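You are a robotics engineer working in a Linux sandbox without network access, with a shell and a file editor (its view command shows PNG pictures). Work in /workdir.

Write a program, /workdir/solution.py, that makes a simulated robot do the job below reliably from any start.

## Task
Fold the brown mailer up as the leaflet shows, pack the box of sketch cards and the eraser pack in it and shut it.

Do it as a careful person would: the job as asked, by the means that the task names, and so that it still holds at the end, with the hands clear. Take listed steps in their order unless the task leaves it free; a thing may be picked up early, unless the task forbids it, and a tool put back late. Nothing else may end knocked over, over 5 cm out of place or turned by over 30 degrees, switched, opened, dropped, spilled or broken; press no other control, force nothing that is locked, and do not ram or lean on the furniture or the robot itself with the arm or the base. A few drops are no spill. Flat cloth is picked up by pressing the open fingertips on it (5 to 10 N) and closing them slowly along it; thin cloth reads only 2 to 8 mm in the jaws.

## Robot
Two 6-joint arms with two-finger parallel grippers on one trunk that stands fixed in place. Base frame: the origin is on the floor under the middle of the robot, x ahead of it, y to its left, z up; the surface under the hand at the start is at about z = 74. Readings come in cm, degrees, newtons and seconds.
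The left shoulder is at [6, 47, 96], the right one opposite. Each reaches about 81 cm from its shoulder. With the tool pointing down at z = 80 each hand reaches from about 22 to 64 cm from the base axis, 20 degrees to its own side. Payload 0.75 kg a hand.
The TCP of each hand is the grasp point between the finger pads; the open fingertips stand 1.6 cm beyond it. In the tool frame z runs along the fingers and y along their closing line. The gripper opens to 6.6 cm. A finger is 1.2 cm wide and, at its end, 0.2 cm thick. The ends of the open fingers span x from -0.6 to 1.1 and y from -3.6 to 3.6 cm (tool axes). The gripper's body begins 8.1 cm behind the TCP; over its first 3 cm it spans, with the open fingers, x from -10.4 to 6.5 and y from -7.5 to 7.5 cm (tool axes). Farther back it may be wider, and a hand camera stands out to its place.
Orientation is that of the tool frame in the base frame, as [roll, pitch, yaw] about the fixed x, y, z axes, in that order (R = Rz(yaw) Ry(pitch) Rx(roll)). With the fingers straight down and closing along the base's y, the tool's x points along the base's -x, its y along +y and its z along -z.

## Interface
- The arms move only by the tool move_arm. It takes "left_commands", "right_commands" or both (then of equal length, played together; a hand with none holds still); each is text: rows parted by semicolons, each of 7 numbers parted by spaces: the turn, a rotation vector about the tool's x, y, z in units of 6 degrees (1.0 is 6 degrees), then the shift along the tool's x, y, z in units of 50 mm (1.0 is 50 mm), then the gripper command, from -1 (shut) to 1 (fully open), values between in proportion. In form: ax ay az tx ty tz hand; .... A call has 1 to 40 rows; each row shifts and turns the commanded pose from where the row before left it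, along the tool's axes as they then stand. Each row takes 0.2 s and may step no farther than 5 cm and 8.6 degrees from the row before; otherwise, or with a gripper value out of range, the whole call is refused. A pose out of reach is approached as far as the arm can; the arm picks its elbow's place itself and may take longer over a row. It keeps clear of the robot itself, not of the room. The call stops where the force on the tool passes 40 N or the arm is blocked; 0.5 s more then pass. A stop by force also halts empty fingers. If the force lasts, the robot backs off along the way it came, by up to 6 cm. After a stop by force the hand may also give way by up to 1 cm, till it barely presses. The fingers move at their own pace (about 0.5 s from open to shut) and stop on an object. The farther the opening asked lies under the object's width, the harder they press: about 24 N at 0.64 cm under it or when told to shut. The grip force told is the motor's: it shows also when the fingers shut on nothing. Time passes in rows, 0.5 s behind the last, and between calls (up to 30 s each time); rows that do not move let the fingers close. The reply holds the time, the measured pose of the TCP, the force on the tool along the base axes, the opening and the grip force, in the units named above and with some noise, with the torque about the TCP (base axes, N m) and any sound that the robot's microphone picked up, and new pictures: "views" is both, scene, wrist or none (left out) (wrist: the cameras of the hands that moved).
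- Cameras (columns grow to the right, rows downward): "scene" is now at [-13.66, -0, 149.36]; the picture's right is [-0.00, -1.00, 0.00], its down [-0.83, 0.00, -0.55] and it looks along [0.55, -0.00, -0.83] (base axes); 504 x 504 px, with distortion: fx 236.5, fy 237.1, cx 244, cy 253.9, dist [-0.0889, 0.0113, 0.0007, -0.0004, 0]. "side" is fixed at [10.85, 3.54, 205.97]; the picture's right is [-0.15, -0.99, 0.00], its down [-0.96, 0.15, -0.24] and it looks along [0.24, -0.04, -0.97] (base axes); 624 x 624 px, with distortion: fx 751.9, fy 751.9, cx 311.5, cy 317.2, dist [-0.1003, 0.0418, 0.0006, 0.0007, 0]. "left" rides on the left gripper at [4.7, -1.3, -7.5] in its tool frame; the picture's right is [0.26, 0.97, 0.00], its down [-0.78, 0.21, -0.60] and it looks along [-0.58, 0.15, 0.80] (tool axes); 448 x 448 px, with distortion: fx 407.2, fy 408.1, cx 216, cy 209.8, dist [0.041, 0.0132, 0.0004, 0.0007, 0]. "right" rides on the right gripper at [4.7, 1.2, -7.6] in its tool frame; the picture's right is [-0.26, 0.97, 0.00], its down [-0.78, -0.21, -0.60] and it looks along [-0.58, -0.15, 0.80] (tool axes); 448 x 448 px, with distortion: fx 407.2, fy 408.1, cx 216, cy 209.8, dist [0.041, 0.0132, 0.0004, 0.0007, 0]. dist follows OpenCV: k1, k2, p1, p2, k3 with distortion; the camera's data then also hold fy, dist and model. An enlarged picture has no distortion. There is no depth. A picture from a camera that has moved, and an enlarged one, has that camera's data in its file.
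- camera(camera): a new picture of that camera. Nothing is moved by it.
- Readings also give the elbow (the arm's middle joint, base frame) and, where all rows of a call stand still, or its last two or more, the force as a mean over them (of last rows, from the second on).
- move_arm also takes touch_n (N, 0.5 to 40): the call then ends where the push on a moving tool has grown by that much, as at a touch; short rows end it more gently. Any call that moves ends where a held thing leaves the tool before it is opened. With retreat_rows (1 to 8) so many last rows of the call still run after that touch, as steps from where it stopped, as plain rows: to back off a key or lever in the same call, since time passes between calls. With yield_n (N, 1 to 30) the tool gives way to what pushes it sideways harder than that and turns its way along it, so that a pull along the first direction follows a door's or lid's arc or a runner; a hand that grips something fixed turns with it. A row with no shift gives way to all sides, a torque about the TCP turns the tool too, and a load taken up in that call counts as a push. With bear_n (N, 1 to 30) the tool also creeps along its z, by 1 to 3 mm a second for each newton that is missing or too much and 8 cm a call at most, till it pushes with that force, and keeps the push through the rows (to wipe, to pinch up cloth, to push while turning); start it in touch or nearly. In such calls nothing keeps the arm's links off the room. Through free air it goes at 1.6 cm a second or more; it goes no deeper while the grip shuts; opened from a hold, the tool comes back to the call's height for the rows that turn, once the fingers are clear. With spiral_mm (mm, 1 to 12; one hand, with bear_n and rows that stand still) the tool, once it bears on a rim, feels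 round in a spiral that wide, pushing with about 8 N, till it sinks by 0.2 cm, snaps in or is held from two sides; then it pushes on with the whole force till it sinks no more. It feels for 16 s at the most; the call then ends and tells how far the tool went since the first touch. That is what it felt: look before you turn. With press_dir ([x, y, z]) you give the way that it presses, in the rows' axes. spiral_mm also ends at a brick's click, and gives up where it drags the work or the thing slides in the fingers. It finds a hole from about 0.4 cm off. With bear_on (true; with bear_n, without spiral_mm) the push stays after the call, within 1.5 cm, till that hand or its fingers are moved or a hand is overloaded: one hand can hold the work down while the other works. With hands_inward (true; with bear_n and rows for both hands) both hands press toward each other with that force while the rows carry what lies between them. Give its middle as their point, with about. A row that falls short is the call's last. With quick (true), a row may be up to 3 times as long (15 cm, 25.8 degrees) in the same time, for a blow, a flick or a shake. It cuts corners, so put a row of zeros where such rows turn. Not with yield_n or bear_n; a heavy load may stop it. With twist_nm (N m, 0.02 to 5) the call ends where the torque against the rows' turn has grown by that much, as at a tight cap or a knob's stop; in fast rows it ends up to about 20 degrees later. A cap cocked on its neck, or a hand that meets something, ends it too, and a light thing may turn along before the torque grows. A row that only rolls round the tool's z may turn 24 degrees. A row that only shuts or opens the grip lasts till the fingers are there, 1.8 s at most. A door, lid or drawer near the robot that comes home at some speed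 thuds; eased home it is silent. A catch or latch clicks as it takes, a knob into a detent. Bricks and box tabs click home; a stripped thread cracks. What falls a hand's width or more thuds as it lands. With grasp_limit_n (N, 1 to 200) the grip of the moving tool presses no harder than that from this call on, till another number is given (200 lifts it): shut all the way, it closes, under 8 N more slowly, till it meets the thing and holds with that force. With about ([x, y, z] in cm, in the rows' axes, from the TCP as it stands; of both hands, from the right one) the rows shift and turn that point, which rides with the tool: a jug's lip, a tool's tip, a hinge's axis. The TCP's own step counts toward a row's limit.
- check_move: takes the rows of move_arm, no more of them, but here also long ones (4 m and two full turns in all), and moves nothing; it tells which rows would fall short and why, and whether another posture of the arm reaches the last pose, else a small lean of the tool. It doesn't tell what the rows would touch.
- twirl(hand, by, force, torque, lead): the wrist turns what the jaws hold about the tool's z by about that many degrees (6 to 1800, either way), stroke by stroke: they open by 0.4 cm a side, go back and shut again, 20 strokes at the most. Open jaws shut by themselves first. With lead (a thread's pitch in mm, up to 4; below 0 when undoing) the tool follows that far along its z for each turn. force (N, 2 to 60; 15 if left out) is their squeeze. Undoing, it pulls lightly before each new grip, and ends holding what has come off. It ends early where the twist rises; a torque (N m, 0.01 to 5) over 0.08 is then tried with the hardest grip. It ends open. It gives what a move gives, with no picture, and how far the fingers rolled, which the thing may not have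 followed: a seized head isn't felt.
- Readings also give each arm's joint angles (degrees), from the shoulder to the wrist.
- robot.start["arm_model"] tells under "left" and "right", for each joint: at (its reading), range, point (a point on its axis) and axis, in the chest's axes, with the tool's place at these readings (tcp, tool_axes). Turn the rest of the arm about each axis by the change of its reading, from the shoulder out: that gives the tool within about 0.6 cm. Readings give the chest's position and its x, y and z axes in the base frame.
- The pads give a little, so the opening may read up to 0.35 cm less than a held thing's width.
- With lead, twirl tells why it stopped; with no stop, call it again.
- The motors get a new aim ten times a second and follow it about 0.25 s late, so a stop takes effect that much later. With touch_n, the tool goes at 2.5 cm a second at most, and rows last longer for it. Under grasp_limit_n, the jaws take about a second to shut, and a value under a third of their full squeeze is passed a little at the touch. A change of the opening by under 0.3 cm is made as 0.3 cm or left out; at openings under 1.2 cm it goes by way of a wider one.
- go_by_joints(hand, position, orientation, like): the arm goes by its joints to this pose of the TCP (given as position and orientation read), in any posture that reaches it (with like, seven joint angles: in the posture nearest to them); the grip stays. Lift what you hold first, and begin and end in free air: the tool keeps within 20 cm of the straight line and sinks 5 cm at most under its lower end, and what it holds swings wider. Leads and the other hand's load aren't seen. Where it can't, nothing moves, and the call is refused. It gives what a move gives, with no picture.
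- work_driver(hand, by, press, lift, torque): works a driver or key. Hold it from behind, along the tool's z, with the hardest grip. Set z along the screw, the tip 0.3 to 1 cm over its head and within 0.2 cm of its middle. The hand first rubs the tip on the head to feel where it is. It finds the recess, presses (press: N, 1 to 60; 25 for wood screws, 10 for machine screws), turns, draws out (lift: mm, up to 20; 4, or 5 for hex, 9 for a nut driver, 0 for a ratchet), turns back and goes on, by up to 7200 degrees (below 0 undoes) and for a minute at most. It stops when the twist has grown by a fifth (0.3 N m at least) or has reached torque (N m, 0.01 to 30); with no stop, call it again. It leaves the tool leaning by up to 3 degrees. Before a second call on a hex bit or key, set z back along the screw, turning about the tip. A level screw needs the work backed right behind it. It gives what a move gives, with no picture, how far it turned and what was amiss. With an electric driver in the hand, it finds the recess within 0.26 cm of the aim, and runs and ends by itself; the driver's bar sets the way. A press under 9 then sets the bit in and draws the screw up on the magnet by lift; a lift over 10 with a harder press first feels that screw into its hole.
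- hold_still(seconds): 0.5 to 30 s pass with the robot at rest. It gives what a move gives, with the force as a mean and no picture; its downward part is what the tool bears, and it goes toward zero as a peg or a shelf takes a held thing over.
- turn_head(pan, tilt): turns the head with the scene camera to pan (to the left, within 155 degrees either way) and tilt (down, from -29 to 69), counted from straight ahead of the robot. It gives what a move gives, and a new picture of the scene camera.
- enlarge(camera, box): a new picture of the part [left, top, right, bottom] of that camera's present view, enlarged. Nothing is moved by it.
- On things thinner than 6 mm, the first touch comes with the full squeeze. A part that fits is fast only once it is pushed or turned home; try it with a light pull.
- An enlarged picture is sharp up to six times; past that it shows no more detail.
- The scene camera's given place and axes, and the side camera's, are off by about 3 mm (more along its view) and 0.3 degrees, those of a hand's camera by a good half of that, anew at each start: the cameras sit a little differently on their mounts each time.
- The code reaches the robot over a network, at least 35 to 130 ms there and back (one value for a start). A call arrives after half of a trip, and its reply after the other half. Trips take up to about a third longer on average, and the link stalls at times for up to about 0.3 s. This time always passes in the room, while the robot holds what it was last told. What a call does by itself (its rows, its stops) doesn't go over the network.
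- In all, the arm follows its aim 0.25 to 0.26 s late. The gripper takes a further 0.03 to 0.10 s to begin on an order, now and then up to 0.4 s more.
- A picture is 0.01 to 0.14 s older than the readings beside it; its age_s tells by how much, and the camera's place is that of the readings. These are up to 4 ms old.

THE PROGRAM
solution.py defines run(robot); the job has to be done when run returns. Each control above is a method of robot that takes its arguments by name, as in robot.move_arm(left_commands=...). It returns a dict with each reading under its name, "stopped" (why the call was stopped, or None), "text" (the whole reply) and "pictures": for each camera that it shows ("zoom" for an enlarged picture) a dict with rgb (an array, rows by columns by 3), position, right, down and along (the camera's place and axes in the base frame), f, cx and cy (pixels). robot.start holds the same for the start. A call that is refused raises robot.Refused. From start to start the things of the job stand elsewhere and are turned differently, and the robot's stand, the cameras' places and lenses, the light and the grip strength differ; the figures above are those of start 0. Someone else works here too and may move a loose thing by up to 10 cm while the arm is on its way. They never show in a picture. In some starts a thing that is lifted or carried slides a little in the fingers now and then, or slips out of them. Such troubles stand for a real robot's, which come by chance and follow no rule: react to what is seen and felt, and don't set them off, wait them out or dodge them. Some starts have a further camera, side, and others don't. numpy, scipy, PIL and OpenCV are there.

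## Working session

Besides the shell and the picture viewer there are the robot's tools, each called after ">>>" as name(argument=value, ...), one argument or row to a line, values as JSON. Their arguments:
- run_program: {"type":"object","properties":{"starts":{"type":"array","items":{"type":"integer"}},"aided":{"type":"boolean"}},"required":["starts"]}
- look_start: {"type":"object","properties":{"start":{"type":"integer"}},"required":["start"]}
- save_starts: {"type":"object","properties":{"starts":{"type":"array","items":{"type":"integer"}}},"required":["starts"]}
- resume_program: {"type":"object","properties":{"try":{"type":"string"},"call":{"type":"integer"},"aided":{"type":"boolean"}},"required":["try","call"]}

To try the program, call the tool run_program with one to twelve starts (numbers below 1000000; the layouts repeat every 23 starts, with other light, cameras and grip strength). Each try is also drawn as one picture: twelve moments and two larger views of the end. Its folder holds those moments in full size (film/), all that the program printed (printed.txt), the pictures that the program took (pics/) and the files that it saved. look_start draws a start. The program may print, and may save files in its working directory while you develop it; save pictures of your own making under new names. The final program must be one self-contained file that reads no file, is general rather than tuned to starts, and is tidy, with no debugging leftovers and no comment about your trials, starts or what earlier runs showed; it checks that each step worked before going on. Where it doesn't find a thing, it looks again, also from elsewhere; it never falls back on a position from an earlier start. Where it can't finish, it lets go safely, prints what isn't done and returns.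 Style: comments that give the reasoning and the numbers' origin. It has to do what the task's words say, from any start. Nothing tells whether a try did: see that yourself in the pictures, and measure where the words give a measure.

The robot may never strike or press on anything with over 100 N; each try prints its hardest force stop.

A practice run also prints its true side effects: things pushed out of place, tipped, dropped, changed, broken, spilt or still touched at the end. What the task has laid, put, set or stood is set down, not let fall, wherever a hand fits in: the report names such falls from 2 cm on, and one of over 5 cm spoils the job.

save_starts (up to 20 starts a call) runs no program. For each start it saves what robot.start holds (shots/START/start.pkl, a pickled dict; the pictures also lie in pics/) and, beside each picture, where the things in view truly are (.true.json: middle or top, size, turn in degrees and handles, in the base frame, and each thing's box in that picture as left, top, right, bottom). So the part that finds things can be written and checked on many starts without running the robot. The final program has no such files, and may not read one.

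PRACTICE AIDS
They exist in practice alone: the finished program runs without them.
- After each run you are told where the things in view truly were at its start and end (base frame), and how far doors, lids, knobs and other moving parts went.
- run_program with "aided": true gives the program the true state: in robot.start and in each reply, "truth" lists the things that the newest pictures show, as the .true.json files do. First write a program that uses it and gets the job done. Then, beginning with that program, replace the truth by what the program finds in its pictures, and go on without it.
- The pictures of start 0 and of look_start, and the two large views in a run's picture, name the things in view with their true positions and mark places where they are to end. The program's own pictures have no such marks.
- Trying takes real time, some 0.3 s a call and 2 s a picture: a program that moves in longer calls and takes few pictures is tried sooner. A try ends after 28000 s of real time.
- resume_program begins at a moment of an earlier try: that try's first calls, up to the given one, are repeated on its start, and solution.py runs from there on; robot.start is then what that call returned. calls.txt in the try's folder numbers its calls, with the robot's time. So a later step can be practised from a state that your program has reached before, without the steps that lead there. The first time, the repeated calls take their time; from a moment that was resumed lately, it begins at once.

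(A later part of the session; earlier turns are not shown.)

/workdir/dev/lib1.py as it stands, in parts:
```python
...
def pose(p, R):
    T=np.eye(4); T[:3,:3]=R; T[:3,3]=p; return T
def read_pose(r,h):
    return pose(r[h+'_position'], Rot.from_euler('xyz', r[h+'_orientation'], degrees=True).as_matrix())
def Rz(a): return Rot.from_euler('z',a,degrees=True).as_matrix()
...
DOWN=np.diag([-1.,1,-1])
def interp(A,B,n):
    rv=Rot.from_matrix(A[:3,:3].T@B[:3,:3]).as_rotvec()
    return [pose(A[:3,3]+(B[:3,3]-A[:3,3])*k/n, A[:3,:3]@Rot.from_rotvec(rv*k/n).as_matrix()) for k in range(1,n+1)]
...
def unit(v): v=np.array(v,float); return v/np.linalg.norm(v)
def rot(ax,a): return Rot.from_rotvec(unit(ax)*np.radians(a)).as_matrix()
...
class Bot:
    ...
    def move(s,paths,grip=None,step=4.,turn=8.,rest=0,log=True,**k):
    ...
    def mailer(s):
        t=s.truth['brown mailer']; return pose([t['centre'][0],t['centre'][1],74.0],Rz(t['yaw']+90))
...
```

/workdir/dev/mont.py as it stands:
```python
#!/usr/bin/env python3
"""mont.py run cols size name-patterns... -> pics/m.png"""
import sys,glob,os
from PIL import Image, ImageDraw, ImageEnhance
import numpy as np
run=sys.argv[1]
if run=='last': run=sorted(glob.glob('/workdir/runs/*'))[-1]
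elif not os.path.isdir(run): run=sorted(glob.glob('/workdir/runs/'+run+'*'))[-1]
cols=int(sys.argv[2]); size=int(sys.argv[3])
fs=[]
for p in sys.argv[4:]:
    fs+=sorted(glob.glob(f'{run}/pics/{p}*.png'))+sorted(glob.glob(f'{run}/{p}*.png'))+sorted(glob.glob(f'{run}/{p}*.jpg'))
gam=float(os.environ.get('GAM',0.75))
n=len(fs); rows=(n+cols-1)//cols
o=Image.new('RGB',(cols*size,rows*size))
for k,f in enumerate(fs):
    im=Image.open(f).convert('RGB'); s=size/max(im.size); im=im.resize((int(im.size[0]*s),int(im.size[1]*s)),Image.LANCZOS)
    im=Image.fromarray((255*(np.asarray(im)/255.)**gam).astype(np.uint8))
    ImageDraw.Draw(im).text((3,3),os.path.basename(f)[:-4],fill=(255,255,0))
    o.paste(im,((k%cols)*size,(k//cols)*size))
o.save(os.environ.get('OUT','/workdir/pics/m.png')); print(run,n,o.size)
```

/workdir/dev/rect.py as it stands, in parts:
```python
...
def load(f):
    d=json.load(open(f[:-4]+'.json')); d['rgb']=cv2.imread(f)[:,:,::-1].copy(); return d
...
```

```bash
cd /workdir; d=$(ls -d runs/* | tail -1); echo $d; cat $d/printed.txt; dev/mont.py last 4 400 '*zoom' '*[1-9]_right'
```

```text
runs/005_start2
#1 3s l tip [36.58  8.2  82.2 ] err [-0.38  0.05  0.2 ] F [-3.6  2.4  1.1] o 0.0 
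#1 3s r tip [35.23 -5.44 82.62] err [-0.02  0.31  0.62] F [-0.2  1.1  1.5] o 0.0 
#2 5s l tip [36.87  7.88 75.96] err [-0.08 -0.27  0.46] F [-1.7  1.6  2. ] o 0.0 
#2 5s r tip [35.3  -5.42 76.08] err [0.05 0.33 0.58] F [-0.3  0.1  2. ] o 0.0 
#3 6s l tip [36.86  7.91 75.49] err [-0.09 -0.23  0.49] F [-2.4  0.   1.9] o 0.0 
#3 6s r tip [35.24 -5.42 75.52] err [-0.01  0.33  0.52] F [-0.8  0.1  1.4] o 0.0 
#4 7s l tip [36.83  7.92 74.89] err [-0.13 -0.22  0.39] F [-1.9  2.4  1.8] o 0.0 
#4 7s r tip [35.25 -5.45 75.06] err [0.01 0.3  0.56] F [ 0.2 -0.4  1.8] o 0.0 
#5 8s l tip [36.85  7.92 74.76] err [-0.11 -0.23  0.76] F [-5.3  6.4 10.1] o 0.0 
#5 8s r tip [35.25 -5.47 74.58] err [0.   0.28 0.58] F [-1.4 -3.   3.7] o 0.0 
#6 9s l tip [36.9   7.89 74.74] err [-0.06 -0.26  1.04] F [-6.3  8.6 13.7] o 0.0 
#6 9s r tip [35.3  -5.45 74.56] err [0.05 0.29 0.86] F [-2.1 -4.9  8.3] o 0.0 
#7 10s l tip [36.91  7.89 74.74] err [-0.04 -0.26  1.34] F [-10.   13.4  20.5] o 0.0 
#7 10s r tip [35.33 -5.42 74.52] err [0.08 0.33 1.12] F [-5.8 -8.9 13.8] o 0.0 
   M [36.1, 1.1, 74.1] -97.0 0 {}
#9 12s l tip [38.54  6.85 74.78] err [ 0.54 -0.15  1.38] F [-5.9  9.6 14.9] o 0.0 
#9 12s r tip [37.07 -5.92 74.47] err [-0.93  1.08  1.07] F [-8.  -2.8 11.4] o 0.0 
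   M [37.4, 0.5, 74.1] -96.0 0 {}
#11 14s r tip [37.74 -7.02 79.09] err [-0.26 -0.02 -0.91] F [ 0.9  0.6 -3.4] o 0.0 
#12 15s r tip [27.97 -3.99 78.28] err [-0.07 -0.18 -0.38] F [ 0.9  0.3 -1.4] o 6.6 
#13 16s r tip [28.19 -3.71 76.19] err [0.15 0.11 0.52] F [-0.7 -1.4  1.5] o 6.6 
#14 17s r tip [28.2  -3.67 75.69] err [0.16 0.14 0.52] F [-1.  -0.2  1.6] o 6.6 
#15 18s r tip [28.21 -3.68 75.15] err [0.17 0.13 0.48] F [ 0.5 -0.3  1.5] o 6.6 
#16 19s r tip [28.2  -3.68 75.05] err [0.16 0.13 0.68] F [-1.4 -3.6  6.9] o 6.6 
#17 21s r tip [28.21 -3.68 75.05] err [-0.42  0.19  0.58] F [-5.  -5.8  6.1] o 6.6 
   M [37.5, 0.3, 74.1] -96.0 0 {}
#18 22s r tip [28.22 -3.67 75.03] err [-0.81  0.24  0.57] F [-6.4 -7.3  7.3] o 6.6 
   M [37.5, 0.3, 74.1] -96.0 0 {}
#19 23s r tip [28.25 -3.68 75.01] err [-1.18  0.28  0.55] F [-9.  -7.3 10.4] o 6.6 
   M [37.5, 0.2, 74.1] -96.0 0 {}
#20 24s r tip [28.27 -3.66 75.  ] err [-1.55  0.34  0.54] F [-11.3 -10.6  11.6] o 6.6 
   M [37.5, 0.2, 74.1] -96.0 0 {}
#21 26s r tip [28.9  -4.05 75.  ] err [-1.   -0.05 -0.24] F [-4.4 -3.9  0.4] o 6.6 
   M [37.8, 0.1, 74.1] -94.0 0 {}
#23 27s r tip [29.1  -4.22 75.09] err [-1.   -0.19 -0.91] F [-2.9  0.8 -3.5] o 6.6 
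   M [37.9, 0.1, 74.1] -94.0 0 {'front wall': 1.1}
#25 28s r tip [30.1  -4.6  75.76] err [-0.32 -0.54 -0.95] F [ 0.   0.1 -3.4] o 6.6 
   M [38.0, 0.0, 74.1] -93.0 0 {'front wall': 1.1}
#27 30s r tip [30.76 -4.56 76.73] err [-0.37 -0.43 -0.92] F [-0.4 -0.4 -2.3] o 6.6 
   M [38.0, 0.0, 74.1] -93.0 0 {'front wall': 1.1}
#29 31s r tip [31.74 -4.62 77.15] err [-0.33 -0.39 -0.63] F [-1.4 -0.1 -1.5] o 6.6 
   M [38.0, 0.0, 74.1] -93.0 0 {'front wall': 1.1}
#31 33s r tip [32.8  -4.77 77.62] err [-0.35 -0.42 -0.54] F [-1.5 -2.1 -1.8] o 6.6 
   M [38.0, 0.0, 74.1] -93.0 0 {'front wall': 1.1}
#33 34s r tip [33.99 -4.61 78.33] err [-0.31 -0.14  0.04] F [-1.9 -2.8  0.7] o 6.6 
   M [38.0, 0.0, 74.1] -93.0 0 {'front wall': 1.1}
#35 36s r tip [29.47 -4.15 78.08] err [ 0.24 -0.21 -0.58] F [ 3.3  5.  -2.7] o 6.6 
   M [38.0, 0.0, 74.1] -93.0 0 {'front wall': 1.1}
   M [38.0, 0.0, 74.1] -93.0 0 {'front wall': 1.1}
/workdir/runs/005_start2 14 (1600, 1600)
```

View /workdir/pics/m.png

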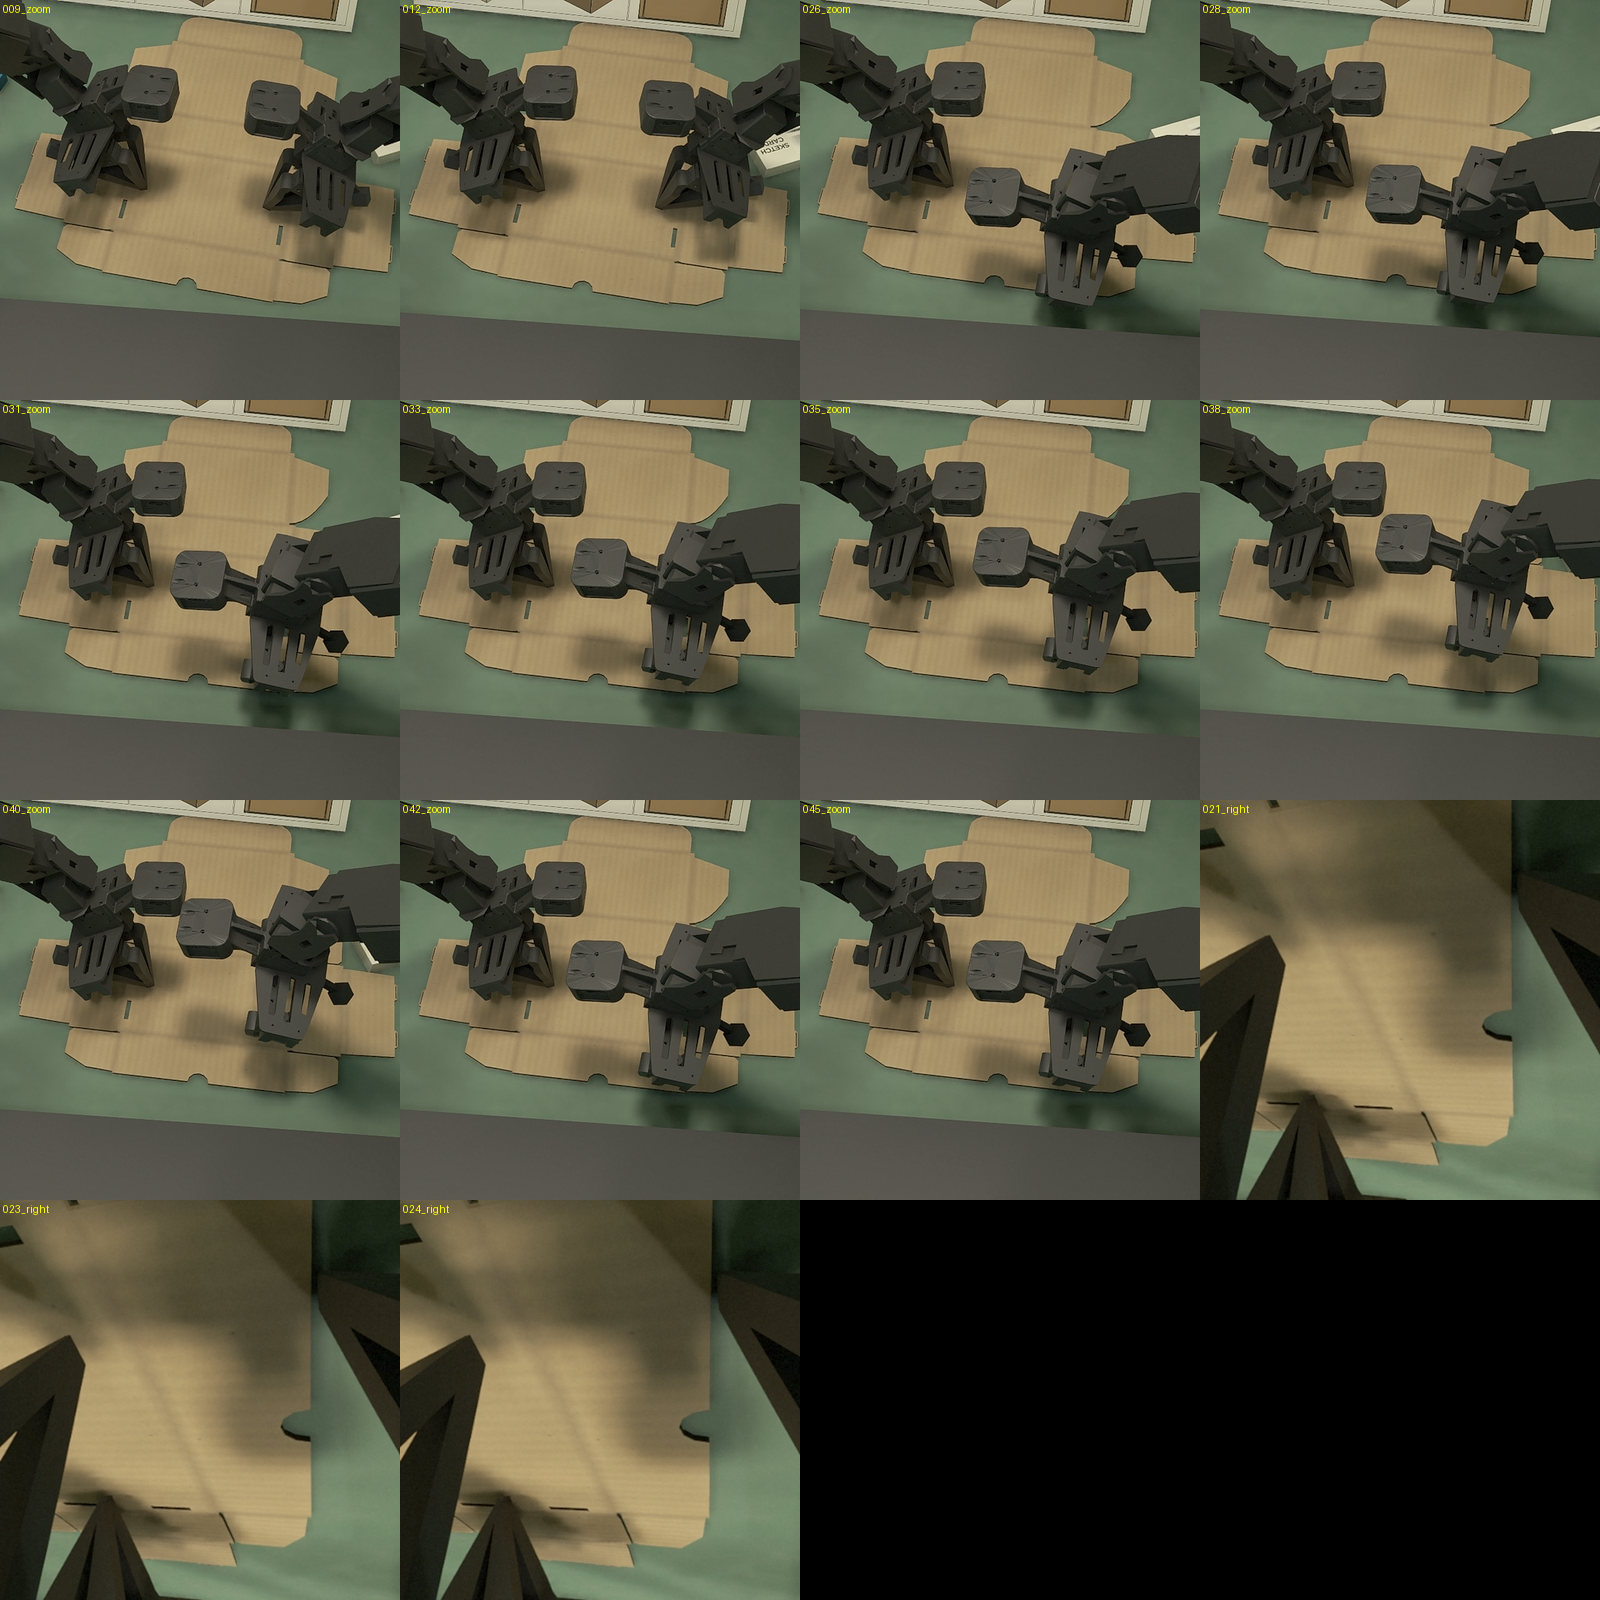

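```bash
cd /workdir; cat dev/lib1.py - > solution.py <<'EOF'
def run(robot):
    b=Bot(robot); M=b.mailer(); rng=np.random.default_rng(int(M[0,3]*10))
    b.move({'left':pose([30,30,105],DOWN),'right':pose([30,-30,105],DOWN)},log=False)
    log=[]
    def rec(h,pic=False):
        log.append(dict(h=h,cmd=b.cmd[h].copy(),r={k:v for k,v in b.r.items() if k not in('truth','pictures')},pic=b.r['pictures'].get(h) if pic else None))
    for h in H:
        s=SG[h]
        for k in range(16):
            tilt=rng.uniform(0,50); az=rng.uniform(50,160)*s; psi=-s*rng.uniform(-10,190)
            R=rot([-np.sin(np.radians(az)),np.cos(np.radians(az)),0],tilt)@Rz(psi)@DOWN
            look=R@np.array([-.58,0,.8])
            if look[2]>-.45: R=R@Rz(180) if abs(psi)<0 else rot([-np.sin(np.radians(az)),np.cos(np.radians(az)),0],tilt*.3)@Rz(psi)@DOWN
            look=R@np.array([-.58,0,.8]); hz=rng.uniform(17,24)
            cam=M[:3,3]+np.array([rng.uniform(-3,3),s*rng.uniform(3,8),0])-look*hz/-look[2]
            T=pose(cam-R@np.array([4.7,0,-7.5]),R)
            T[0,3]=np.clip(T[0,3],27,46); T[2,3]=max(T[2,3],86)
            w=T[:3,3]-20*R[:,2]-np.array([6,s*47,96])
            if np.linalg.norm(w)>57: T[:3,3]-=unit(w*[1,1,0])*(np.linalg.norm(w)-57)*1.1
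            b.move({h:T},rest=2,views='wrist',log=False); rec(h,True)
            for j in range(3):
                T=pose(T[:3,3]+rng.normal(size=3)*1.2+[0,0,.5],rot(rng.normal(size=3),rng.uniform(0,4))@T[:3,:3])
                b.move({h:T},step=1,log=False,rest=j); rec(h)
        b.move({h:pose([30,s*30,105],DOWN)},log=False)
    pickle.dump((robot.start['arm_model'],M,log),open('log.pkl','wb'))
EOF
cat > dev/model.py <<'EOF'
# ---- mailer model
T_CARD=0.25
def _mir(P,su=1,sv=1): return [(u*su,v*sv) for u,v in P]
def _sym(P): return P+[(u,-v) for u,v in P[::-1]]
PANELS={}
def _add(n,parent,at,axis,poly): PANELS[n]=dict(parent=parent,at=np.array([*at,T_CARD/2]),axis=np.array(axis,float),poly=np.array(poly,float))
_add('base',None,(0,0),(0,0,1),_sym([(-5.9,9.3),(5.9,9.3)]))
_add('front','base',(-5.9,0),(0,1,0),_sym([(-5.9,9.0),(-11.2,9.0),(-11.2,1.1),(-10.65,.95),(-10.25,.55),(-10.1,0.01)]))
_add('back','base',(5.9,0),(0,-1,0),_sym([(5.9,9.0),(11.2,9.0)]))
_add('lid','back',(11.2,0),(0,-1,0),_sym([(11.2,8.27),(22.65,8.27)]))
_add('tuck','lid',(22.65,0),(0,-1,0),_sym([(22.65,7.73),(25.14,7.73),(25.95,7.56),(26.67,7.1),(27.15,6.4),(27.33,5.52)]))
_EAR=[(6.2,9.0),(6.2,14.02),(6.57,14.42),(9.4,14.42),(10.8,11.97),(11.0,9.0)]
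for _s,_k in ((1,'L'),(-1,'R')):
    _add('outer'+_k,'base',(0,9.3*_s),(_s,0,0),_mir([(-5.9,9.3),(-6.06,9.9),(-6.06,14.65),(6.06,14.65),(6.06,9.9),(5.9,9.3)],1,_s))
    _add('top'+_k,'outer'+_k,(0,14.65*_s),(_s,0,0),_mir([(-5.62,14.65),(-5.62,15.3),(5.62,15.3),(5.62,14.65)],1,_s))
    _add('inner'+_k,'top'+_k,(0,15.3*_s),(_s,0,0),_mir([(-5.62,15.3),(-5.33,20.35),(-4.3,20.35),(-4.05,20.66),(-2.15,20.66),(-1.9,20.35),(1.9,20.35),(2.15,20.66),(4.05,20.66),(4.3,20.35),(5.33,20.35),(5.62,15.3)],1,_s))
    _add('fear'+_k,'front',(0,9.0*_s),(_s,0,0),_mir(_EAR,-1,_s))
    _add('bear'+_k,'back',(0,9.0*_s),(_s,0,0),_mir(_EAR,1,_s))
    _add('wing'+_k,'lid',(0,8.27*_s),(_s,0,0),_mir([(11.45,8.27),(11.58,8.9),(11.97,9.62),(12.64,10.36),(13.7,11.18),(14.9,11.9),(16.3,12.56),(20.43,12.56),(22.0,8.27)],1,_s))
SLOTS=[np.array(_mir([(1.87,8.43),(4.3,8.43),(4.3,8.89),(1.87,8.89)],a,b)) for a in (1,-1) for b in (1,-1)]
def frames(ang):
    F={}
    for n,p in PANELS.items():
        if p['parent'] is None: F[n]=np.eye(4); continue
        R=Rot.from_rotvec(p['axis']*np.radians(ang.get(n,0))).as_matrix()
        F[n]=F[p['parent']]@pose(p['at']-R@p['at'],R)
    return F
def xf(T,P): return np.asarray(P,float)@T[:3,:3].T+T[:3,3]
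def cam_pose(c): return pose(c['position'],np.array([c['right'],c['down'],c['along']]).T)
def project(c,Q):
    x,y=Q[...,0]/Q[...,2],Q[...,1]/Q[...,2]
    if c.get('dist') is not None:
        k1,k2,p1,p2,k3=c['dist']; r=np.minimum(x*x+y*y,4); d=1+r*(k1+r*(k2+r*k3))
        x,y=x*d+2*p1*x*y+p2*(r+2*x*x),y*d+p1*(r+2*y*y)+2*p2*x*y
    return np.stack([x*c['f']+c['cx'],y*c.get('fy',c['f'])+c['cy']],-1)
# ---- kinematics
class Kin:
    def __init__(s,m,chest):
        s.ix=[0,1,3,4,5,6]
        s.at=np.array(m['at'])[s.ix]; s.rng=np.array(m['range'])[s.ix]
        s.pt=np.array(m['point'])[s.ix]+chest; s.ax=np.array([unit(m['axis'][i]) for i in s.ix])
        s.T0=pose(np.array(m['tcp'])+chest,Rot.from_matrix(np.array(m['tool_axes']).T).as_matrix())
    def fk(s,q,jac=False):
        T=np.eye(4); A=[];P=[]
        Rs=Rot.from_rotvec(s.ax*np.radians(q-s.at)[:,None]).as_matrix()
        for R,p,a in zip(Rs,s.pt,s.ax):
            A.append(T[:3,:3]@a); P.append(xf(T,p)); T=T@pose(p-R@p,R)
        T=T@s.T0
        if not jac: return T
        A=np.array(A); return T,np.vstack([np.cross(A,T[:3,3]-np.array(P)).T,A.T])
    def ik(s,G,q):
        q=np.array(q,float)
        for i in range(40):
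            T,J=s.fk(q,True)
            e=np.r_[G[:3,3]-T[:3,3],20*Rot.from_matrix(G[:3,:3]@T[:3,:3].T).as_rotvec()]
            if np.abs(e).max()<2e-4: break
            J=J*np.array([1,1,1,20,20,20])[:,None]
            d=np.linalg.solve(J.T@J+np.eye(6)*.05,J.T@e); q+=np.degrees(d)*min(1,.4/np.abs(d).max())
        return q
EOF
```

```text
(no output)
```

>>> run_program(
  starts=[2,8],
  aided=true,
)

```text
start 2: the program ran to its end; ended at 238 s after 131 calls; force stops 0; side effects: none; picture: runs/006_start2/film.png
truly, at the start (base frame, cm): brown mailer middle [36.1, 1.2, 74.1], turned -97.0 degrees; box of sketch cards middle [46.7, -21.0, 74.9], turned 114.0 degrees; brown mailer inside top [36.5, 1.1, 74.3], turned -97.0 degrees; eraser pack middle [49.8, 29.0, 74.9], turned 160.0 degrees; brown mailer right wall top middle [34.3, -13.7, 74.1], turned to 0.0 degrees (shut 90.0, open 0.0); brown mailer right outer wall middle [34.7, -10.7, 74.1], turned to -0.0 degrees (shut 90.0, open 0.0); brown mailer right inner wall middle [34.0, -16.6, 74.1], turned to 0.0 degrees (shut 90.0, open 0.0); brown mailer right front ear middle [26.3, -9.3, 74.1], turned to -0.0 degrees (shut 90.0, open 0.0); brown mailer right back ear middle [43.1, -11.3, 74.1], turned to 0.0 degrees (shut 90.0, open 0.0); brown mailer left front ear middle [29.1, 13.7, 74.1], turned to -0.0 degrees (shut 90.0, open 0.0); brown mailer left outer wall middle [37.5, 13.1, 74.1], turned to -0.0 degrees (shut 90.0, open 0.0); brown mailer left wall top middle [37.9, 16.1, 74.1], turned to 0.0 degrees (shut 90.0, open 0.0); brown mailer front wall middle [27.6, 2.2, 74.1], turned to 0.0 degrees (shut 90.0, open 0.0); brown mailer left inner wall middle [38.2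, 19.0, 74.1], turned to 0.0 degrees (shut 90.0, open 0.0); brown mailer back wall middle [44.6, 0.2, 74.1], turned to -0.0 degrees (shut 90.0, open 0.0); brown mailer right lid wing middle [51.9, -10.9, 74.1], turned to 0.0 degrees (shut 90.0, open 0.0)
truly, at the end (base frame, cm): brown mailer middle [36.1, 1.2, 74.1], turned -97.0 degrees; box of sketch cards middle [46.7, -21.0, 74.9], turned 114.0 degrees; brown mailer inside top [36.5, 1.1, 74.3], turned -97.0 degrees; eraser pack middle [49.8, 29.0, 74.9], turned 160.0 degrees; brown mailer left inner wall middle [38.2, 19.0, 74.1], turned to 0.0 degrees (shut 90.0, open 0.0); brown mailer right inner wall middle [34.0, -16.6, 74.1], turned to 0.0 degrees (shut 90.0, open 0.0); board clip middle [45.8, 44.5, 77.9], turned -90.0 degrees; brown mailer left wall top middle [37.9, 16.1, 74.1], turned to 0.0 degrees (shut 90.0, open 0.0); brown mailer left front ear middle [29.1, 13.7, 74.1], turned to -0.0 degrees (shut 90.0, open 0.0); stump cup middle [34.0, 51.0, 77.0], turned -80.0 degrees; brown mailer right wall top middle [34.3, -13.7, 74.1], turned to 0.0 degrees (shut 90.0, open 0.0); brown mailer left outer wall middle [37.5, 13.1, 74.1], turned to -0.0 degrees (shut 90.0, open 0.0); brown mailer right outer wall middle [34.7, -10.7, 74.1], turned to -0.0 degrees (shut 90.0, open 0.0); drawing board middle [53.0, 48.5, 82.2], turned -90.0 degrees; brown mailer right front ear middle [26.3, -9.3, 74.1], turned to -0.0 degrees (shut 90.0, open 0.0); board clip middle [45.8, 52.5, 77.9], turned -90.0 degrees
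truly, parts that move: brown mailer right wall top turns from 90 (shut) to 0 (open) degrees: 0 at the start, 0 to 0 on the way, 0 at the end; brown mailer right outer wall turns from 90 (shut) to 0 (open) degrees: -0 at the start, -0 to -0 on the way, -0 at the end; brown mailer right inner wall turns from 90 (shut) to 0 (open) degrees: 0 at the start, 0 to 0 on the way, 0 at the end; brown mailer right front ear turns from 90 (shut) to 0 (open) degrees: -0 at the start, -0 to -0 on the way, -0 at the end; brown mailer right back ear turns from 90 (shut) to 0 (open) degrees: 0 at the start, 0 to 0 on the way, 0 at the end; brown mailer left front ear turns from 90 (shut) to 0 (open) degrees: -0 at the start, -0 to -0 on the way, -0 at the end; brown mailer left outer wall turns from 90 (shut) to 0 (open) degrees: -0 at the start, -0 to -0 on the way, -0 at the end; brown mailer left wall top turns from 90 (shut) to 0 (open) degrees: 0 at the start, 0 to 0 on the way, 0 at the end

start 8: the program ran to its end; ended at 233 s after 131 calls; force stops 0; side effects: none; picture: runs/006_start8/film.png
truly, at the start (base frame, cm): brown mailer middle [34.0, 1.2, 74.1], turned -102.0 degrees; box of sketch cards middle [45.2, -25.2, 74.9], turned 77.0 degrees; brown mailer inside top [34.4, 1.2, 74.3], turned -102.0 degrees; eraser pack middle [51.1, 20.3, 74.9], turned -157.0 degrees; brown mailer right back ear middle [39.9, -11.9, 74.1], turned to 0.0 degrees (shut 90.0, open 0.0); brown mailer right inner wall middle [30.3, -16.3, 74.1], turned to 0.0 degrees (shut 90.0, open 0.0); brown mailer right wall top middle [30.9, -13.4, 74.1], turned to 0.0 degrees (shut 90.0, open 0.0); brown mailer right outer wall middle [31.5, -10.5, 74.1], turned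 to -0.0 degrees (shut 90.0, open 0.0); brown mailer right lid wing middle [48.6, -12.2, 74.1], turned to 0.0 degrees (shut 90.0, open 0.0); brown mailer left outer wall middle [36.5, 13.0, 74.1], turned to -0.0 degrees (shut 90.0, open 0.0); brown mailer left front ear middle [28.2, 14.3, 74.1], turned to -0.0 degrees (shut 90.0, open 0.0); brown mailer left wall top middle [37.2, 15.9, 74.1], turned to 0.0 degrees (shut 90.0, open 0.0); brown mailer left inner wall middle [37.8, 18.8, 74.1], turned to 0.0 degrees (shut 90.0, open 0.0); brown mailer right front ear middle [23.4, -8.3, 74.1], turned to -0.0 degrees (shut 90.0, open 0.0); brown mailer back wall middle [42.4, -0.6, 74.1], turned to -0.0 degrees (shut 90.0, open 0.0); brown mailer left back ear middle [44.7, 10.8, 74.1], turned to 0.0 degrees (shut 90.0, open 0.0)
truly, at the end (base frame, cm): brown mailer middle [34.0, 1.2, 74.1], turned -102.0 degrees; box of sketch cards middle [45.2, -25.2, 74.9], turned 77.0 degrees; brown mailer inside top [34.4, 1.2, 74.3], turned -102.0 degrees; eraser pack middle [51.1, 20.3, 74.9], turned -157.0 degrees; brown mailer right inner wall middle [30.3, -16.3, 74.1], turned to 0.0 degrees (shut 90.0, open 0.0); board clip middle [45.8, 39.5, 77.9], turned -90.0 degrees; stump cup middle [34.0, 46.0, 77.0], turned -80.0 degrees; brown mailer left inner wall middle [37.8, 18.8, 74.1], turned to 0.0 degrees (shut 90.0, open 0.0); brown mailer right wall top middle [30.9, -13.4, 74.1], turned to 0.0 degrees (shut 90.0, open 0.0); brown mailer left front ear middle [28.2, 14.3, 74.1], turned to -0.0 degrees (shut 90.0, open 0.0); brown mailer left wall top middle [37.2, 15.9, 74.1], turned to 0.0 degrees (shut 90.0, open 0.0); brown mailer right outer wall middle [31.5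, -10.5, 74.1], turned to -0.0 degrees (shut 90.0, open 0.0); brown mailer left outer wall middle [36.5, 13.0, 74.1], turned to -0.0 degrees (shut 90.0, open 0.0); drawing board middle [53.0, 43.5, 82.2], turned -90.0 degrees; brown mailer right back ear middle [39.9, -11.9, 74.1], turned to 0.0 degrees (shut 90.0, open 0.0); board clip middle [45.8, 47.5, 77.9], turned -90.0 degrees
truly, parts that move: brown mailer right back ear turns from 90 (shut) to 0 (open) degrees: 0 at the start, 0 to 0 on the way, 0 at the end; brown mailer right inner wall turns from 90 (shut) to 0 (open) degrees: 0 at the start, 0 to 0 on the way, 0 at the end; brown mailer right wall top turns from 90 (shut) to 0 (open) degrees: 0 at the start, 0 to 0 on the way, 0 at the end; brown mailer right outer wall turns from 90 (shut) to 0 (open) degrees: -0 at the start, -0 to -0 on the way, -0 at the end; brown mailer right lid wing turns from 90 (shut) to 0 (open) degrees: 0 at the start, 0 to 0 on the way, 0 at the end; brown mailer left outer wall turns from 90 (shut) to 0 (open) degrees: -0 at the start, -0 to -0 on the way, -0 at the end; brown mailer left front ear turns from 90 (shut) to 0 (open) degrees: -0 at the start, -0 to -0 on the way, -0 at the end; brown mailer left wall top turns from 90 (shut) to 0 (open) degrees: 0 at the start, 0 to 0 on the way, 0 at the end
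```

```bash
cd /workdir; cat > dev/an1.py <<'EOF'
exec(open('/workdir/dev/lib1.py').read()); exec(open('/workdir/dev/model.py').read())
import glob
import sys
for d in sorted(glob.glob('runs/*'))[-2:]:
  am,M,log=pickle.load(open(d+'/log.pkl','rb'))
  for h in H:
    K=Kin(am[h],np.array([0,0,96.])); L=[l for l in log if l['h']==h]
    D=[];TAU=[];E=[];Qc=[]
    for l in L:
        r=l['r']; q=np.array(r[h+'_joint angles'])[K.ix]; Tm=read_pose(r,h)
        qm=K.ik(Tm,q); qc=K.ik(l['cmd'],q); E.append(qm-q); D.append(qc-qm); Qc.append(qc)
        J=K.fk(qm,True)[1]; J[:3]/=100
        TAU.append(J.T@np.r_[r[h+'_force'],r[h+'_torque']])
    D=np.array(D);TAU=np.array(TAU);Qc=np.array(Qc); S=np.sign(np.diff(Qc,axis=0,prepend=Qc[:1]))*(np.abs(np.diff(Qc,axis=0,prepend=Qc[:1]))>1.5)
    print(d,h,'fk err',np.abs(E).mean(0))
    for j in range(6):
        k=np.polyfit(np.radians(D[:,j]),TAU[:,j],1)
        print(' j',j,'kp %.0f off %.2f res %.2f'%(k[0],k[1],np.std(TAU[:,j]-np.polyval(k,np.radians(D[:,j])))),'lag+ %.2f±%.2f lag- %.2f±%.2f'%(D[S[:,j]>0,j].mean(),D[S[:,j]>0,j].std(),D[S[:,j]<0,j].mean(),D[S[:,j]<0,j].std()), 'by rest',[round(float((D[k::4,j]*S[k::4,j])[S[k::4,j]!=0].mean()),2) for k in range(4)])
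EOF
python3 dev/an1.py 2>&1 | grep -v -i warn
```

```text
runs/006_start2 left fk err [0.03 0.04 0.05 0.05 0.04 0.05]
 j 0 kp -17 off -0.01 res 0.23 lag+ 0.27±0.15 lag- -0.25±0.10 by rest [0.28, 0.25, 0.2, 0.31]
 j 1 kp -2 off 0.17 res 0.46 lag+ 0.47±0.12 lag- -0.64±0.45 by rest [0.36, 0.65, 0.66, 0.76]
 j 2 kp -124 off 0.05 res 0.56 lag+ 0.54±0.29 lag- -0.55±0.21 by rest [0.39, 0.59, 0.66, 0.59]
 j 3 kp 0 off 0.00 res 0.14 lag+ 0.13±0.47 lag- 0.07±0.29 by rest [-0.08, 0.23, 0.07, -0.13]
 j 4 kp 88 off 0.10 res 0.72 lag+ 0.09±0.21 lag- -0.21±0.22 by rest [0.1, 0.17, 0.14, 0.17]
 j 5 kp -3 off 0.01 res 0.04 lag+ 0.39±0.36 lag- -0.27±0.29 by rest [0.37, 0.4, 0.3, 0.24]
runs/006_start2 right fk err [0.03 0.04 0.05 0.04 0.05 0.05]
 j 0 kp -17 off 0.01 res 0.26 lag+ 0.24±0.12 lag- -0.18±0.11 by rest [0.17, 0.29, 0.28, 0.2]
 j 1 kp -16 off 0.26 res 0.47 lag+ 0.37±0.37 lag- -0.69±0.27 by rest [0.46, 0.74, 0.57, 0.43]
 j 2 kp -80 off 0.08 res 1.06 lag+ 0.29±0.30 lag- -0.37±0.53 by rest [0.31, 0.51, 0.35, 0.24]
 j 3 kp 3 off -0.02 res 0.13 lag+ 0.21±0.42 lag- -0.08±0.37 by rest [-0.16, 0.58, 0.24, 0.03]
 j 4 kp -26 off -0.01 res 0.83 lag+ -0.18±0.33 lag- -0.30±0.25 by rest [0.08, 0.0, 0.08, -0.27]
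 j 5 kp -4 off -0.01 res 0.04 lag+ 0.30±0.33 lag- -0.51±0.39 by rest [0.29, 0.49, 0.53, 0.24]
runs/006_start8 left fk err [0.03 0.03 0.05 0.04 0.04 0.04]
 j 0 kp -1 off -0.03 res 0.37 lag+ 0.06±0.64 lag- -0.49±0.75 by rest [0.45, 0.34, 0.17, -0.17]
 j 1 kp 1 off 0.27 res 0.44 lag+ -0.79±1.45 lag- -1.68±1.35 by rest [0.26, 0.15, 0.29, 1.75]
 j 2 kp -7 off 0.40 res 1.28 lag+ 3.53±1.93 lag- 2.64±2.37 by rest [0.58, -0.21, 0.81, 2.0]
 j 3 kp -1 off -0.06 res 0.15 lag+ -0.09±0.85 lag- -0.88±0.79 by rest [0.63, 0.25, 0.08, 0.81]
 j 4 kp 2 off 0.03 res 0.86 lag+ -2.39±1.88 lag- -3.13±1.44 by rest [1.02, -0.25, -0.3, 0.7]
 j 5 kp -1 off -0.04 res 0.05 lag+ -3.87±1.18 lag- -4.51±1.45 by rest [-0.11, -1.1, -2.77, 0.18]
runs/006_start8 right fk err [0.04 0.03 0.05 0.05 0.04 0.06]
 j 0 kp -26 off 0.08 res 0.30 lag+ 0.25±0.21 lag- -0.12±0.23 by rest [0.04, 0.37, 0.28, 0.44]
 j 1 kp 4 off 0.34 res 0.45 lag+ 0.41±0.20 lag- -0.51±0.39 by rest [0.36, 0.56, 0.56, 0.36]
 j 2 kp -113 off 0.04 res 0.89 lag+ 0.24±0.31 lag- -0.51±0.28 by rest [0.28, 0.45, 0.53, 0.49]
 j 3 kp 1 off -0.02 res 0.11 lag+ -0.22±0.53 lag- -0.34±0.50 by rest [-0.18, 0.47, 0.28, 0.36]
 j 4 kp -44 off 0.28 res 0.81 lag+ 0.12±0.26 lag- 0.05±0.30 by rest [-0.11, 0.11, 0.13, 0.17]
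 j 5 kp -2 off 0.01 res 0.04 lag+ 0.52±0.62 lag- -0.10±0.40 by rest [0.41, 0.59, 0.31, 0.2]
```

```bash
cd /workdir; cat > dev/an2.py <<'EOF'
exec(open('/workdir/dev/lib1.py').read()); exec(open('/workdir/dev/model.py').read())
import glob
for d,h,n in (('runs/006_start2','right',24),('runs/006_start8','left',12)):
    am,M,log=pickle.load(open(d+'/log.pkl','rb'))
    K=Kin(am[h],np.array([0,0,96.])); L=[l for l in log if l['h']==h]; prev=None
    for l in L[:n]:
        r=l['r']; q=np.array(r[h+'_joint angles'])[K.ix]; Tm=read_pose(r,h)
        qm=K.ik(Tm,q); qc=K.ik(l['cmd'],q)
        J=K.fk(qm,True)[1]; J[:3]/=100
        if prev is None: prev=qc
        print('dq',np.round(qc-prev,0).astype(int),'lag',qc-qm,'tau',J.T@np.r_[r[h+'_force'],r[h+'_torque']],r['stopped'] or ''); prev=qc
        extra=[x for x in r['text'].split('\n') if not x.startswith(('left','right','t:','chest','head'))]
        if extra: print(extra,q)
EOF
python3 dev/an2.py 2>&1 | grep -v -i warn
```

```text
dq [0 0 0 0 0 0] lag [ 0.07  0.79  0.23  0.52 -0.42 -0.4 ] tau [ 0.12 -0.57 -0.62 -0.07 -0.13 -0.02] 
dq [ 1 -1  3 -3 -1  4] lag [ 0.34 -0.38  0.35 -0.06 -0.2   0.41] tau [-0.28  0.2  -0.97 -0.2  -0.42 -0.02] 
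dq [-1  6 -1 -6 -5  3] lag [-0.11  0.7  -0.53 -0.18 -0.25  0.45] tau [-0.42 -0.17  0.86 -0.04  0.59 -0.04] 
dq [ 0 -3  7 -6 -4  7] lag [-0.17 -0.57  0.45  0.14 -0.11  0.32] tau [ 0.1   0.07 -1.19 -0.17 -0.48 -0.04] 
dq [ -22   16  -39   38   36 -146] lag [-0.31  0.4  -0.38 -0.2  -0.15 -0.14] tau [0.03 0.65 1.62 0.11 0.76 0.06] 
dq [-4 -2  0  0  1 -3] lag [-0.18 -0.84 -0.47 -0.35  0.03  0.09] tau [ 0.26  0.81 -0.04  0.1  -0.36  0.02] 
dq [ 0 -4  1 -1  0 -1] lag [-0.02 -0.91  0.45 -0.44 -0.29  0.01] tau [ 0.19 -0.11 -1.71  0.08 -1.11  0.05] 
dq [-1  2 -5  1  6  0] lag [-0.18  0.43 -0.61 -0.32  0.09 -0.18] tau [0.17 0.33 1.65 0.13 0.97 0.09] 
dq [ 18   7   6   0 -10  63] lag [ 0.04  0.54  0.13  0.05 -0.13  0.34] tau [-0.12 -0.46 -0.26 -0.09  0.02 -0.06] 
dq [ 0  3 -7  0  3  0] lag [-0.25  0.53 -0.61  0.21 -0.02  0.19] tau [-0.1   0.2   1.45 -0.08  0.9  -0.07] 
dq [-1 -1 -2  0  3  0] lag [-0.28 -0.01 -0.5  -0.06 -0.04  0.3 ] tau [-0.31  1.06  1.26 -0.12  0.42 -0.04] 
dq [-1  0 -2 -1 -1  1] lag [-0.32  0.03 -0.46  0.15 -0.37  0.27] tau [-0.27  0.12  0.95 -0.11  0.66 -0.07] 
dq [  8 -15  28  -7 -15  37] lag [ 0.27 -0.51  0.13  0.12  0.12  0.52] tau [ 0.31  0.26 -1.46  0.03 -0.94 -0.02] 
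dq [-1  1 -3  2  2 -3] lag [-0.41  0.47 -0.75  0.52  0.2  -0.44] tau [0.14 0.5  1.36 0.15 0.62 0.03] 
dq [-2 -3  1  0  2 -2] lag [-0.1  -0.56  0.05 -0.    0.56 -0.28] tau [ 0.25  0.18 -1.39  0.04 -0.98  0.03] 
dq [ 0 -2 -3  3  7 -1] lag [ 0.1  -0.59 -0.62  0.49  0.07 -0.56] tau [0.   1.23 0.86 0.07 0.01 0.04] 
dq [ -16   42  -60   15   22 -166] lag [-0.16  0.23 -0.38 -0.08 -0.1  -0.49] tau [ 0.43  1.02  2.32 -0.06  1.76  0.05] 
dq [-1  3 -7  2  2  0] lag [-0.3   0.02  0.01  0.51 -0.38 -0.12] tau [ 0.68  0.7   2.08  0.05  1.88 -0.02] 
dq [ 1  2 -3  1 -1  1] lag [ 0.15 -0.42  0.93  0.19 -0.97  0.05] tau [ 0.12  1.77  2.63 -0.26  1.99 -0.06] 
dq [  1   4 -11  -1   5   5] lag [ 0.25 -0.74  1.53  0.   -1.13 -0.1 ] tau [-0.03  1.45  2.19 -0.17  2.02 -0.04] 
dq [ -3 -34  73  26 -30 149] lag [-0.08 -0.81  0.18  0.   -0.09  0.57] tau [-0.39  0.23 -1.5   0.08 -1.03 -0.13] 
dq [ 0 -2  2 -1 -1  3] lag [ 0.15 -0.88  0.49  0.1  -0.18  0.07] tau [-0.61 -0.13 -1.84  0.26 -1.13 -0.03] 
dq [ 3 -5 -1 -5  3  8] lag [ 0.39 -0.96 -0.18 -0.12 -0.28  0.29] tau [-0.08  0.8   0.34 -0.12 -0.19 -0.03] 
dq [-1  2 -6 -1  4  1] lag [-0.38  0.34 -0.23  0.34 -0.18 -0.15] tau [ 0.58  0.09  1.54 -0.14  0.96 -0.05] 
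dq [0 0 0 0 0 0] lag [-1.19  2.15 -1.9   0.26  1.26 -5.38] tau [ 0.67  0.14  0.99 -0.06  0.54  0.08] 
dq [-3 -3  1  0  7  1] lag [-1.23  1.13 -1.03 -0.15  1.46 -4.78] tau [-0.56  0.54 -1.05  0.19 -0.93 -0.03] 
dq [ 1 -3  0  0  2  2] lag [-0.66  1.01 -1.23  0.12  1.36 -5.27] tau [-0.46  0.99  0.36 -0.36 -0.47 -0.05] 
dq [-1  4 -2  0  1 -2] lag [-1.16  2.17 -1.61 -0.08  1.25 -5.52] tau [ 0.97 -0.15  1.31 -0.16  0.9   0.05] 
dq [ 53  13 -14 -38  -4 228] lag [ 0.85 -1.34  4.33 -0.43 -3.37 -3.37] tau [ 0.06  0.86  1.78 -0.33  0.85 -0.08] 
dq [ 2  0  0  0 -1  2] lag [ 0.92 -1.55  4.81 -0.32 -3.81 -3.4 ] tau [ 0.36  0.43  1.73 -0.16  1.04 -0.07] 
dq [ 2 -1  3 -3 -5  3] lag [ 0.86 -2.85  5.62 -0.57 -3.99 -3.42] tau [-0.46  0.14 -1.4  -0.04 -0.96 -0.04] 
dq [-1  7 -7  1  3 -2] lag [ 0.19 -1.27  4.51 -0.41 -3.5  -3.89] tau [ 0.1   0.09  1.58 -0.1   0.99  0.05] 
dq [ -40  -20   22   20   -6 -173] lag [-1.69  0.27  0.06  0.97 -0.39 -6.9 ] tau [-0.09  0.62  0.59 -0.11  0.04  0.05] 
dq [ 2  4  1  3 -6 -2] lag [-0.91  1.26  0.54  1.08 -0.77 -6.71] tau [-0.16 -0.6  -0.37  0.07  0.    0.04] 
dq [ 2  3 -3 -2  0  3] lag [-0.95  0.98  0.03  1.12 -0.76 -6.38] tau [ 0.25  0.4   1.6  -0.25  0.71 -0.04] 
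dq [ 4 -1  0 -1  3  7] lag [-0.79 -0.15  0.46  0.58 -0.97 -5.67] tau [ 0.23  0.69  0.65 -0.07  0.1  -0.02] 
```

```bash
cd /workdir; cat runs/006_start8/printed.txt | head; head -5 runs/006_start8/calls.txt; cat > dev/an3.py <<'EOF'
exec(open('/workdir/dev/lib1.py').read()); exec(open('/workdir/dev/model.py').read())
from scipy.optimize import least_squares
for d,h in (('runs/006_start2','right'),('runs/006_start2','left'),('runs/006_start8','right')):
    am,M,log=pickle.load(open(d+'/log.pkl','rb'))
    K=Kin(am[h],np.array([0,0,96.])); L=[l for l in log if l['h']==h]
    paths=[];prev=pose([30,SG[h]*30,105],DOWN); q=K.ik(prev,K.at); Js=[];Ls=[]
    for l in L:
        P=[]
        for T in interp(prev,l['cmd'],12): q=K.ik(T,q); P.append(q)
        paths.append(P); prev=l['cmd']; Tm=read_pose(l['r'],h); Js.append(K.fk(q,True)[1]); Ls.append(q-K.ik(Tm,q))
    def res(x,raw=False):
        y=paths[0][0].copy(); out=[]
        for P,J,lag in zip(paths,Js,Ls):
            for q in P: y=np.clip(y,q-np.abs(x[:6]),q+np.abs(x[:6]))
            e=J@np.radians(lag-(q-y)-x[6:]); out.append(np.r_[e[:3],np.degrees(e[3:])*.3])
        return np.array(out) if raw else np.ravel(out)
    o=least_squares(res,np.r_[np.ones(6)*.3,np.zeros(6)],loss='soft_l1',f_scale=.1)
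    print(d,h,o.x,'before',res(np.zeros(12),1).std(0),'after',res(o.x,1).std(0),'by rest',[np.linalg.norm(res(o.x,1)[k::4,:3],axis=1).mean().round(2) for k in range(4)])
st=pickle.load(open('shots/8/start.pkl','rb')); print(st['left_position'],st['left_orientation'],st['left_joint angles'],st['left_force'])
EOF
python3 dev/an3.py 2>&1 | grep -v -i warn
```

```text
1 1.6 s move_arm
2 5.9 s move_arm
3 7.1 s move_arm
4 8.4 s move_arm
5 9.8 s move_arm
runs/006_start2 right [ 0.26  0.63  0.47  0.09  0.09  0.3  -0.01 -0.16 -0.1   0.06 -0.18 -0.08] before [0.23 0.2  0.41 0.14 0.15 0.09] after [0.08 0.07 0.13 0.09 0.07 0.05] by rest [np.float64(0.14), np.float64(0.17), np.float64(0.14), np.float64(0.15)]
runs/006_start2 left [ 0.25  0.55  0.47  0.17 -0.09  0.32 -0.05 -0.17  0.07  0.14 -0.14  0.02] before [0.22 0.23 0.37 0.13 0.13 0.08] after [0.08 0.08 0.17 0.08 0.08 0.05] by rest [np.float64(0.14), np.float64(0.15), np.float64(0.2), np.float64(0.2)]
runs/006_start8 right [ 0.24  0.51  0.43  0.17 -0.1   0.28 -0.   -0.1  -0.02 -0.11 -0.04  0.08] before [0.24 0.17 0.35 0.1  0.12 0.09] after [0.1  0.08 0.18 0.08 0.08 0.04] by rest [np.float64(0.14), np.float64(0.17), np.float64(0.21), np.float64(0.21)]
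[33.12, 12.38, 101.13] [179.0, -0.8, 179.8] [51.9, 17.0, 0.0, 76.6, 0.1, 87.7, 51.7] [1.4, -0.3, -0.5]
```

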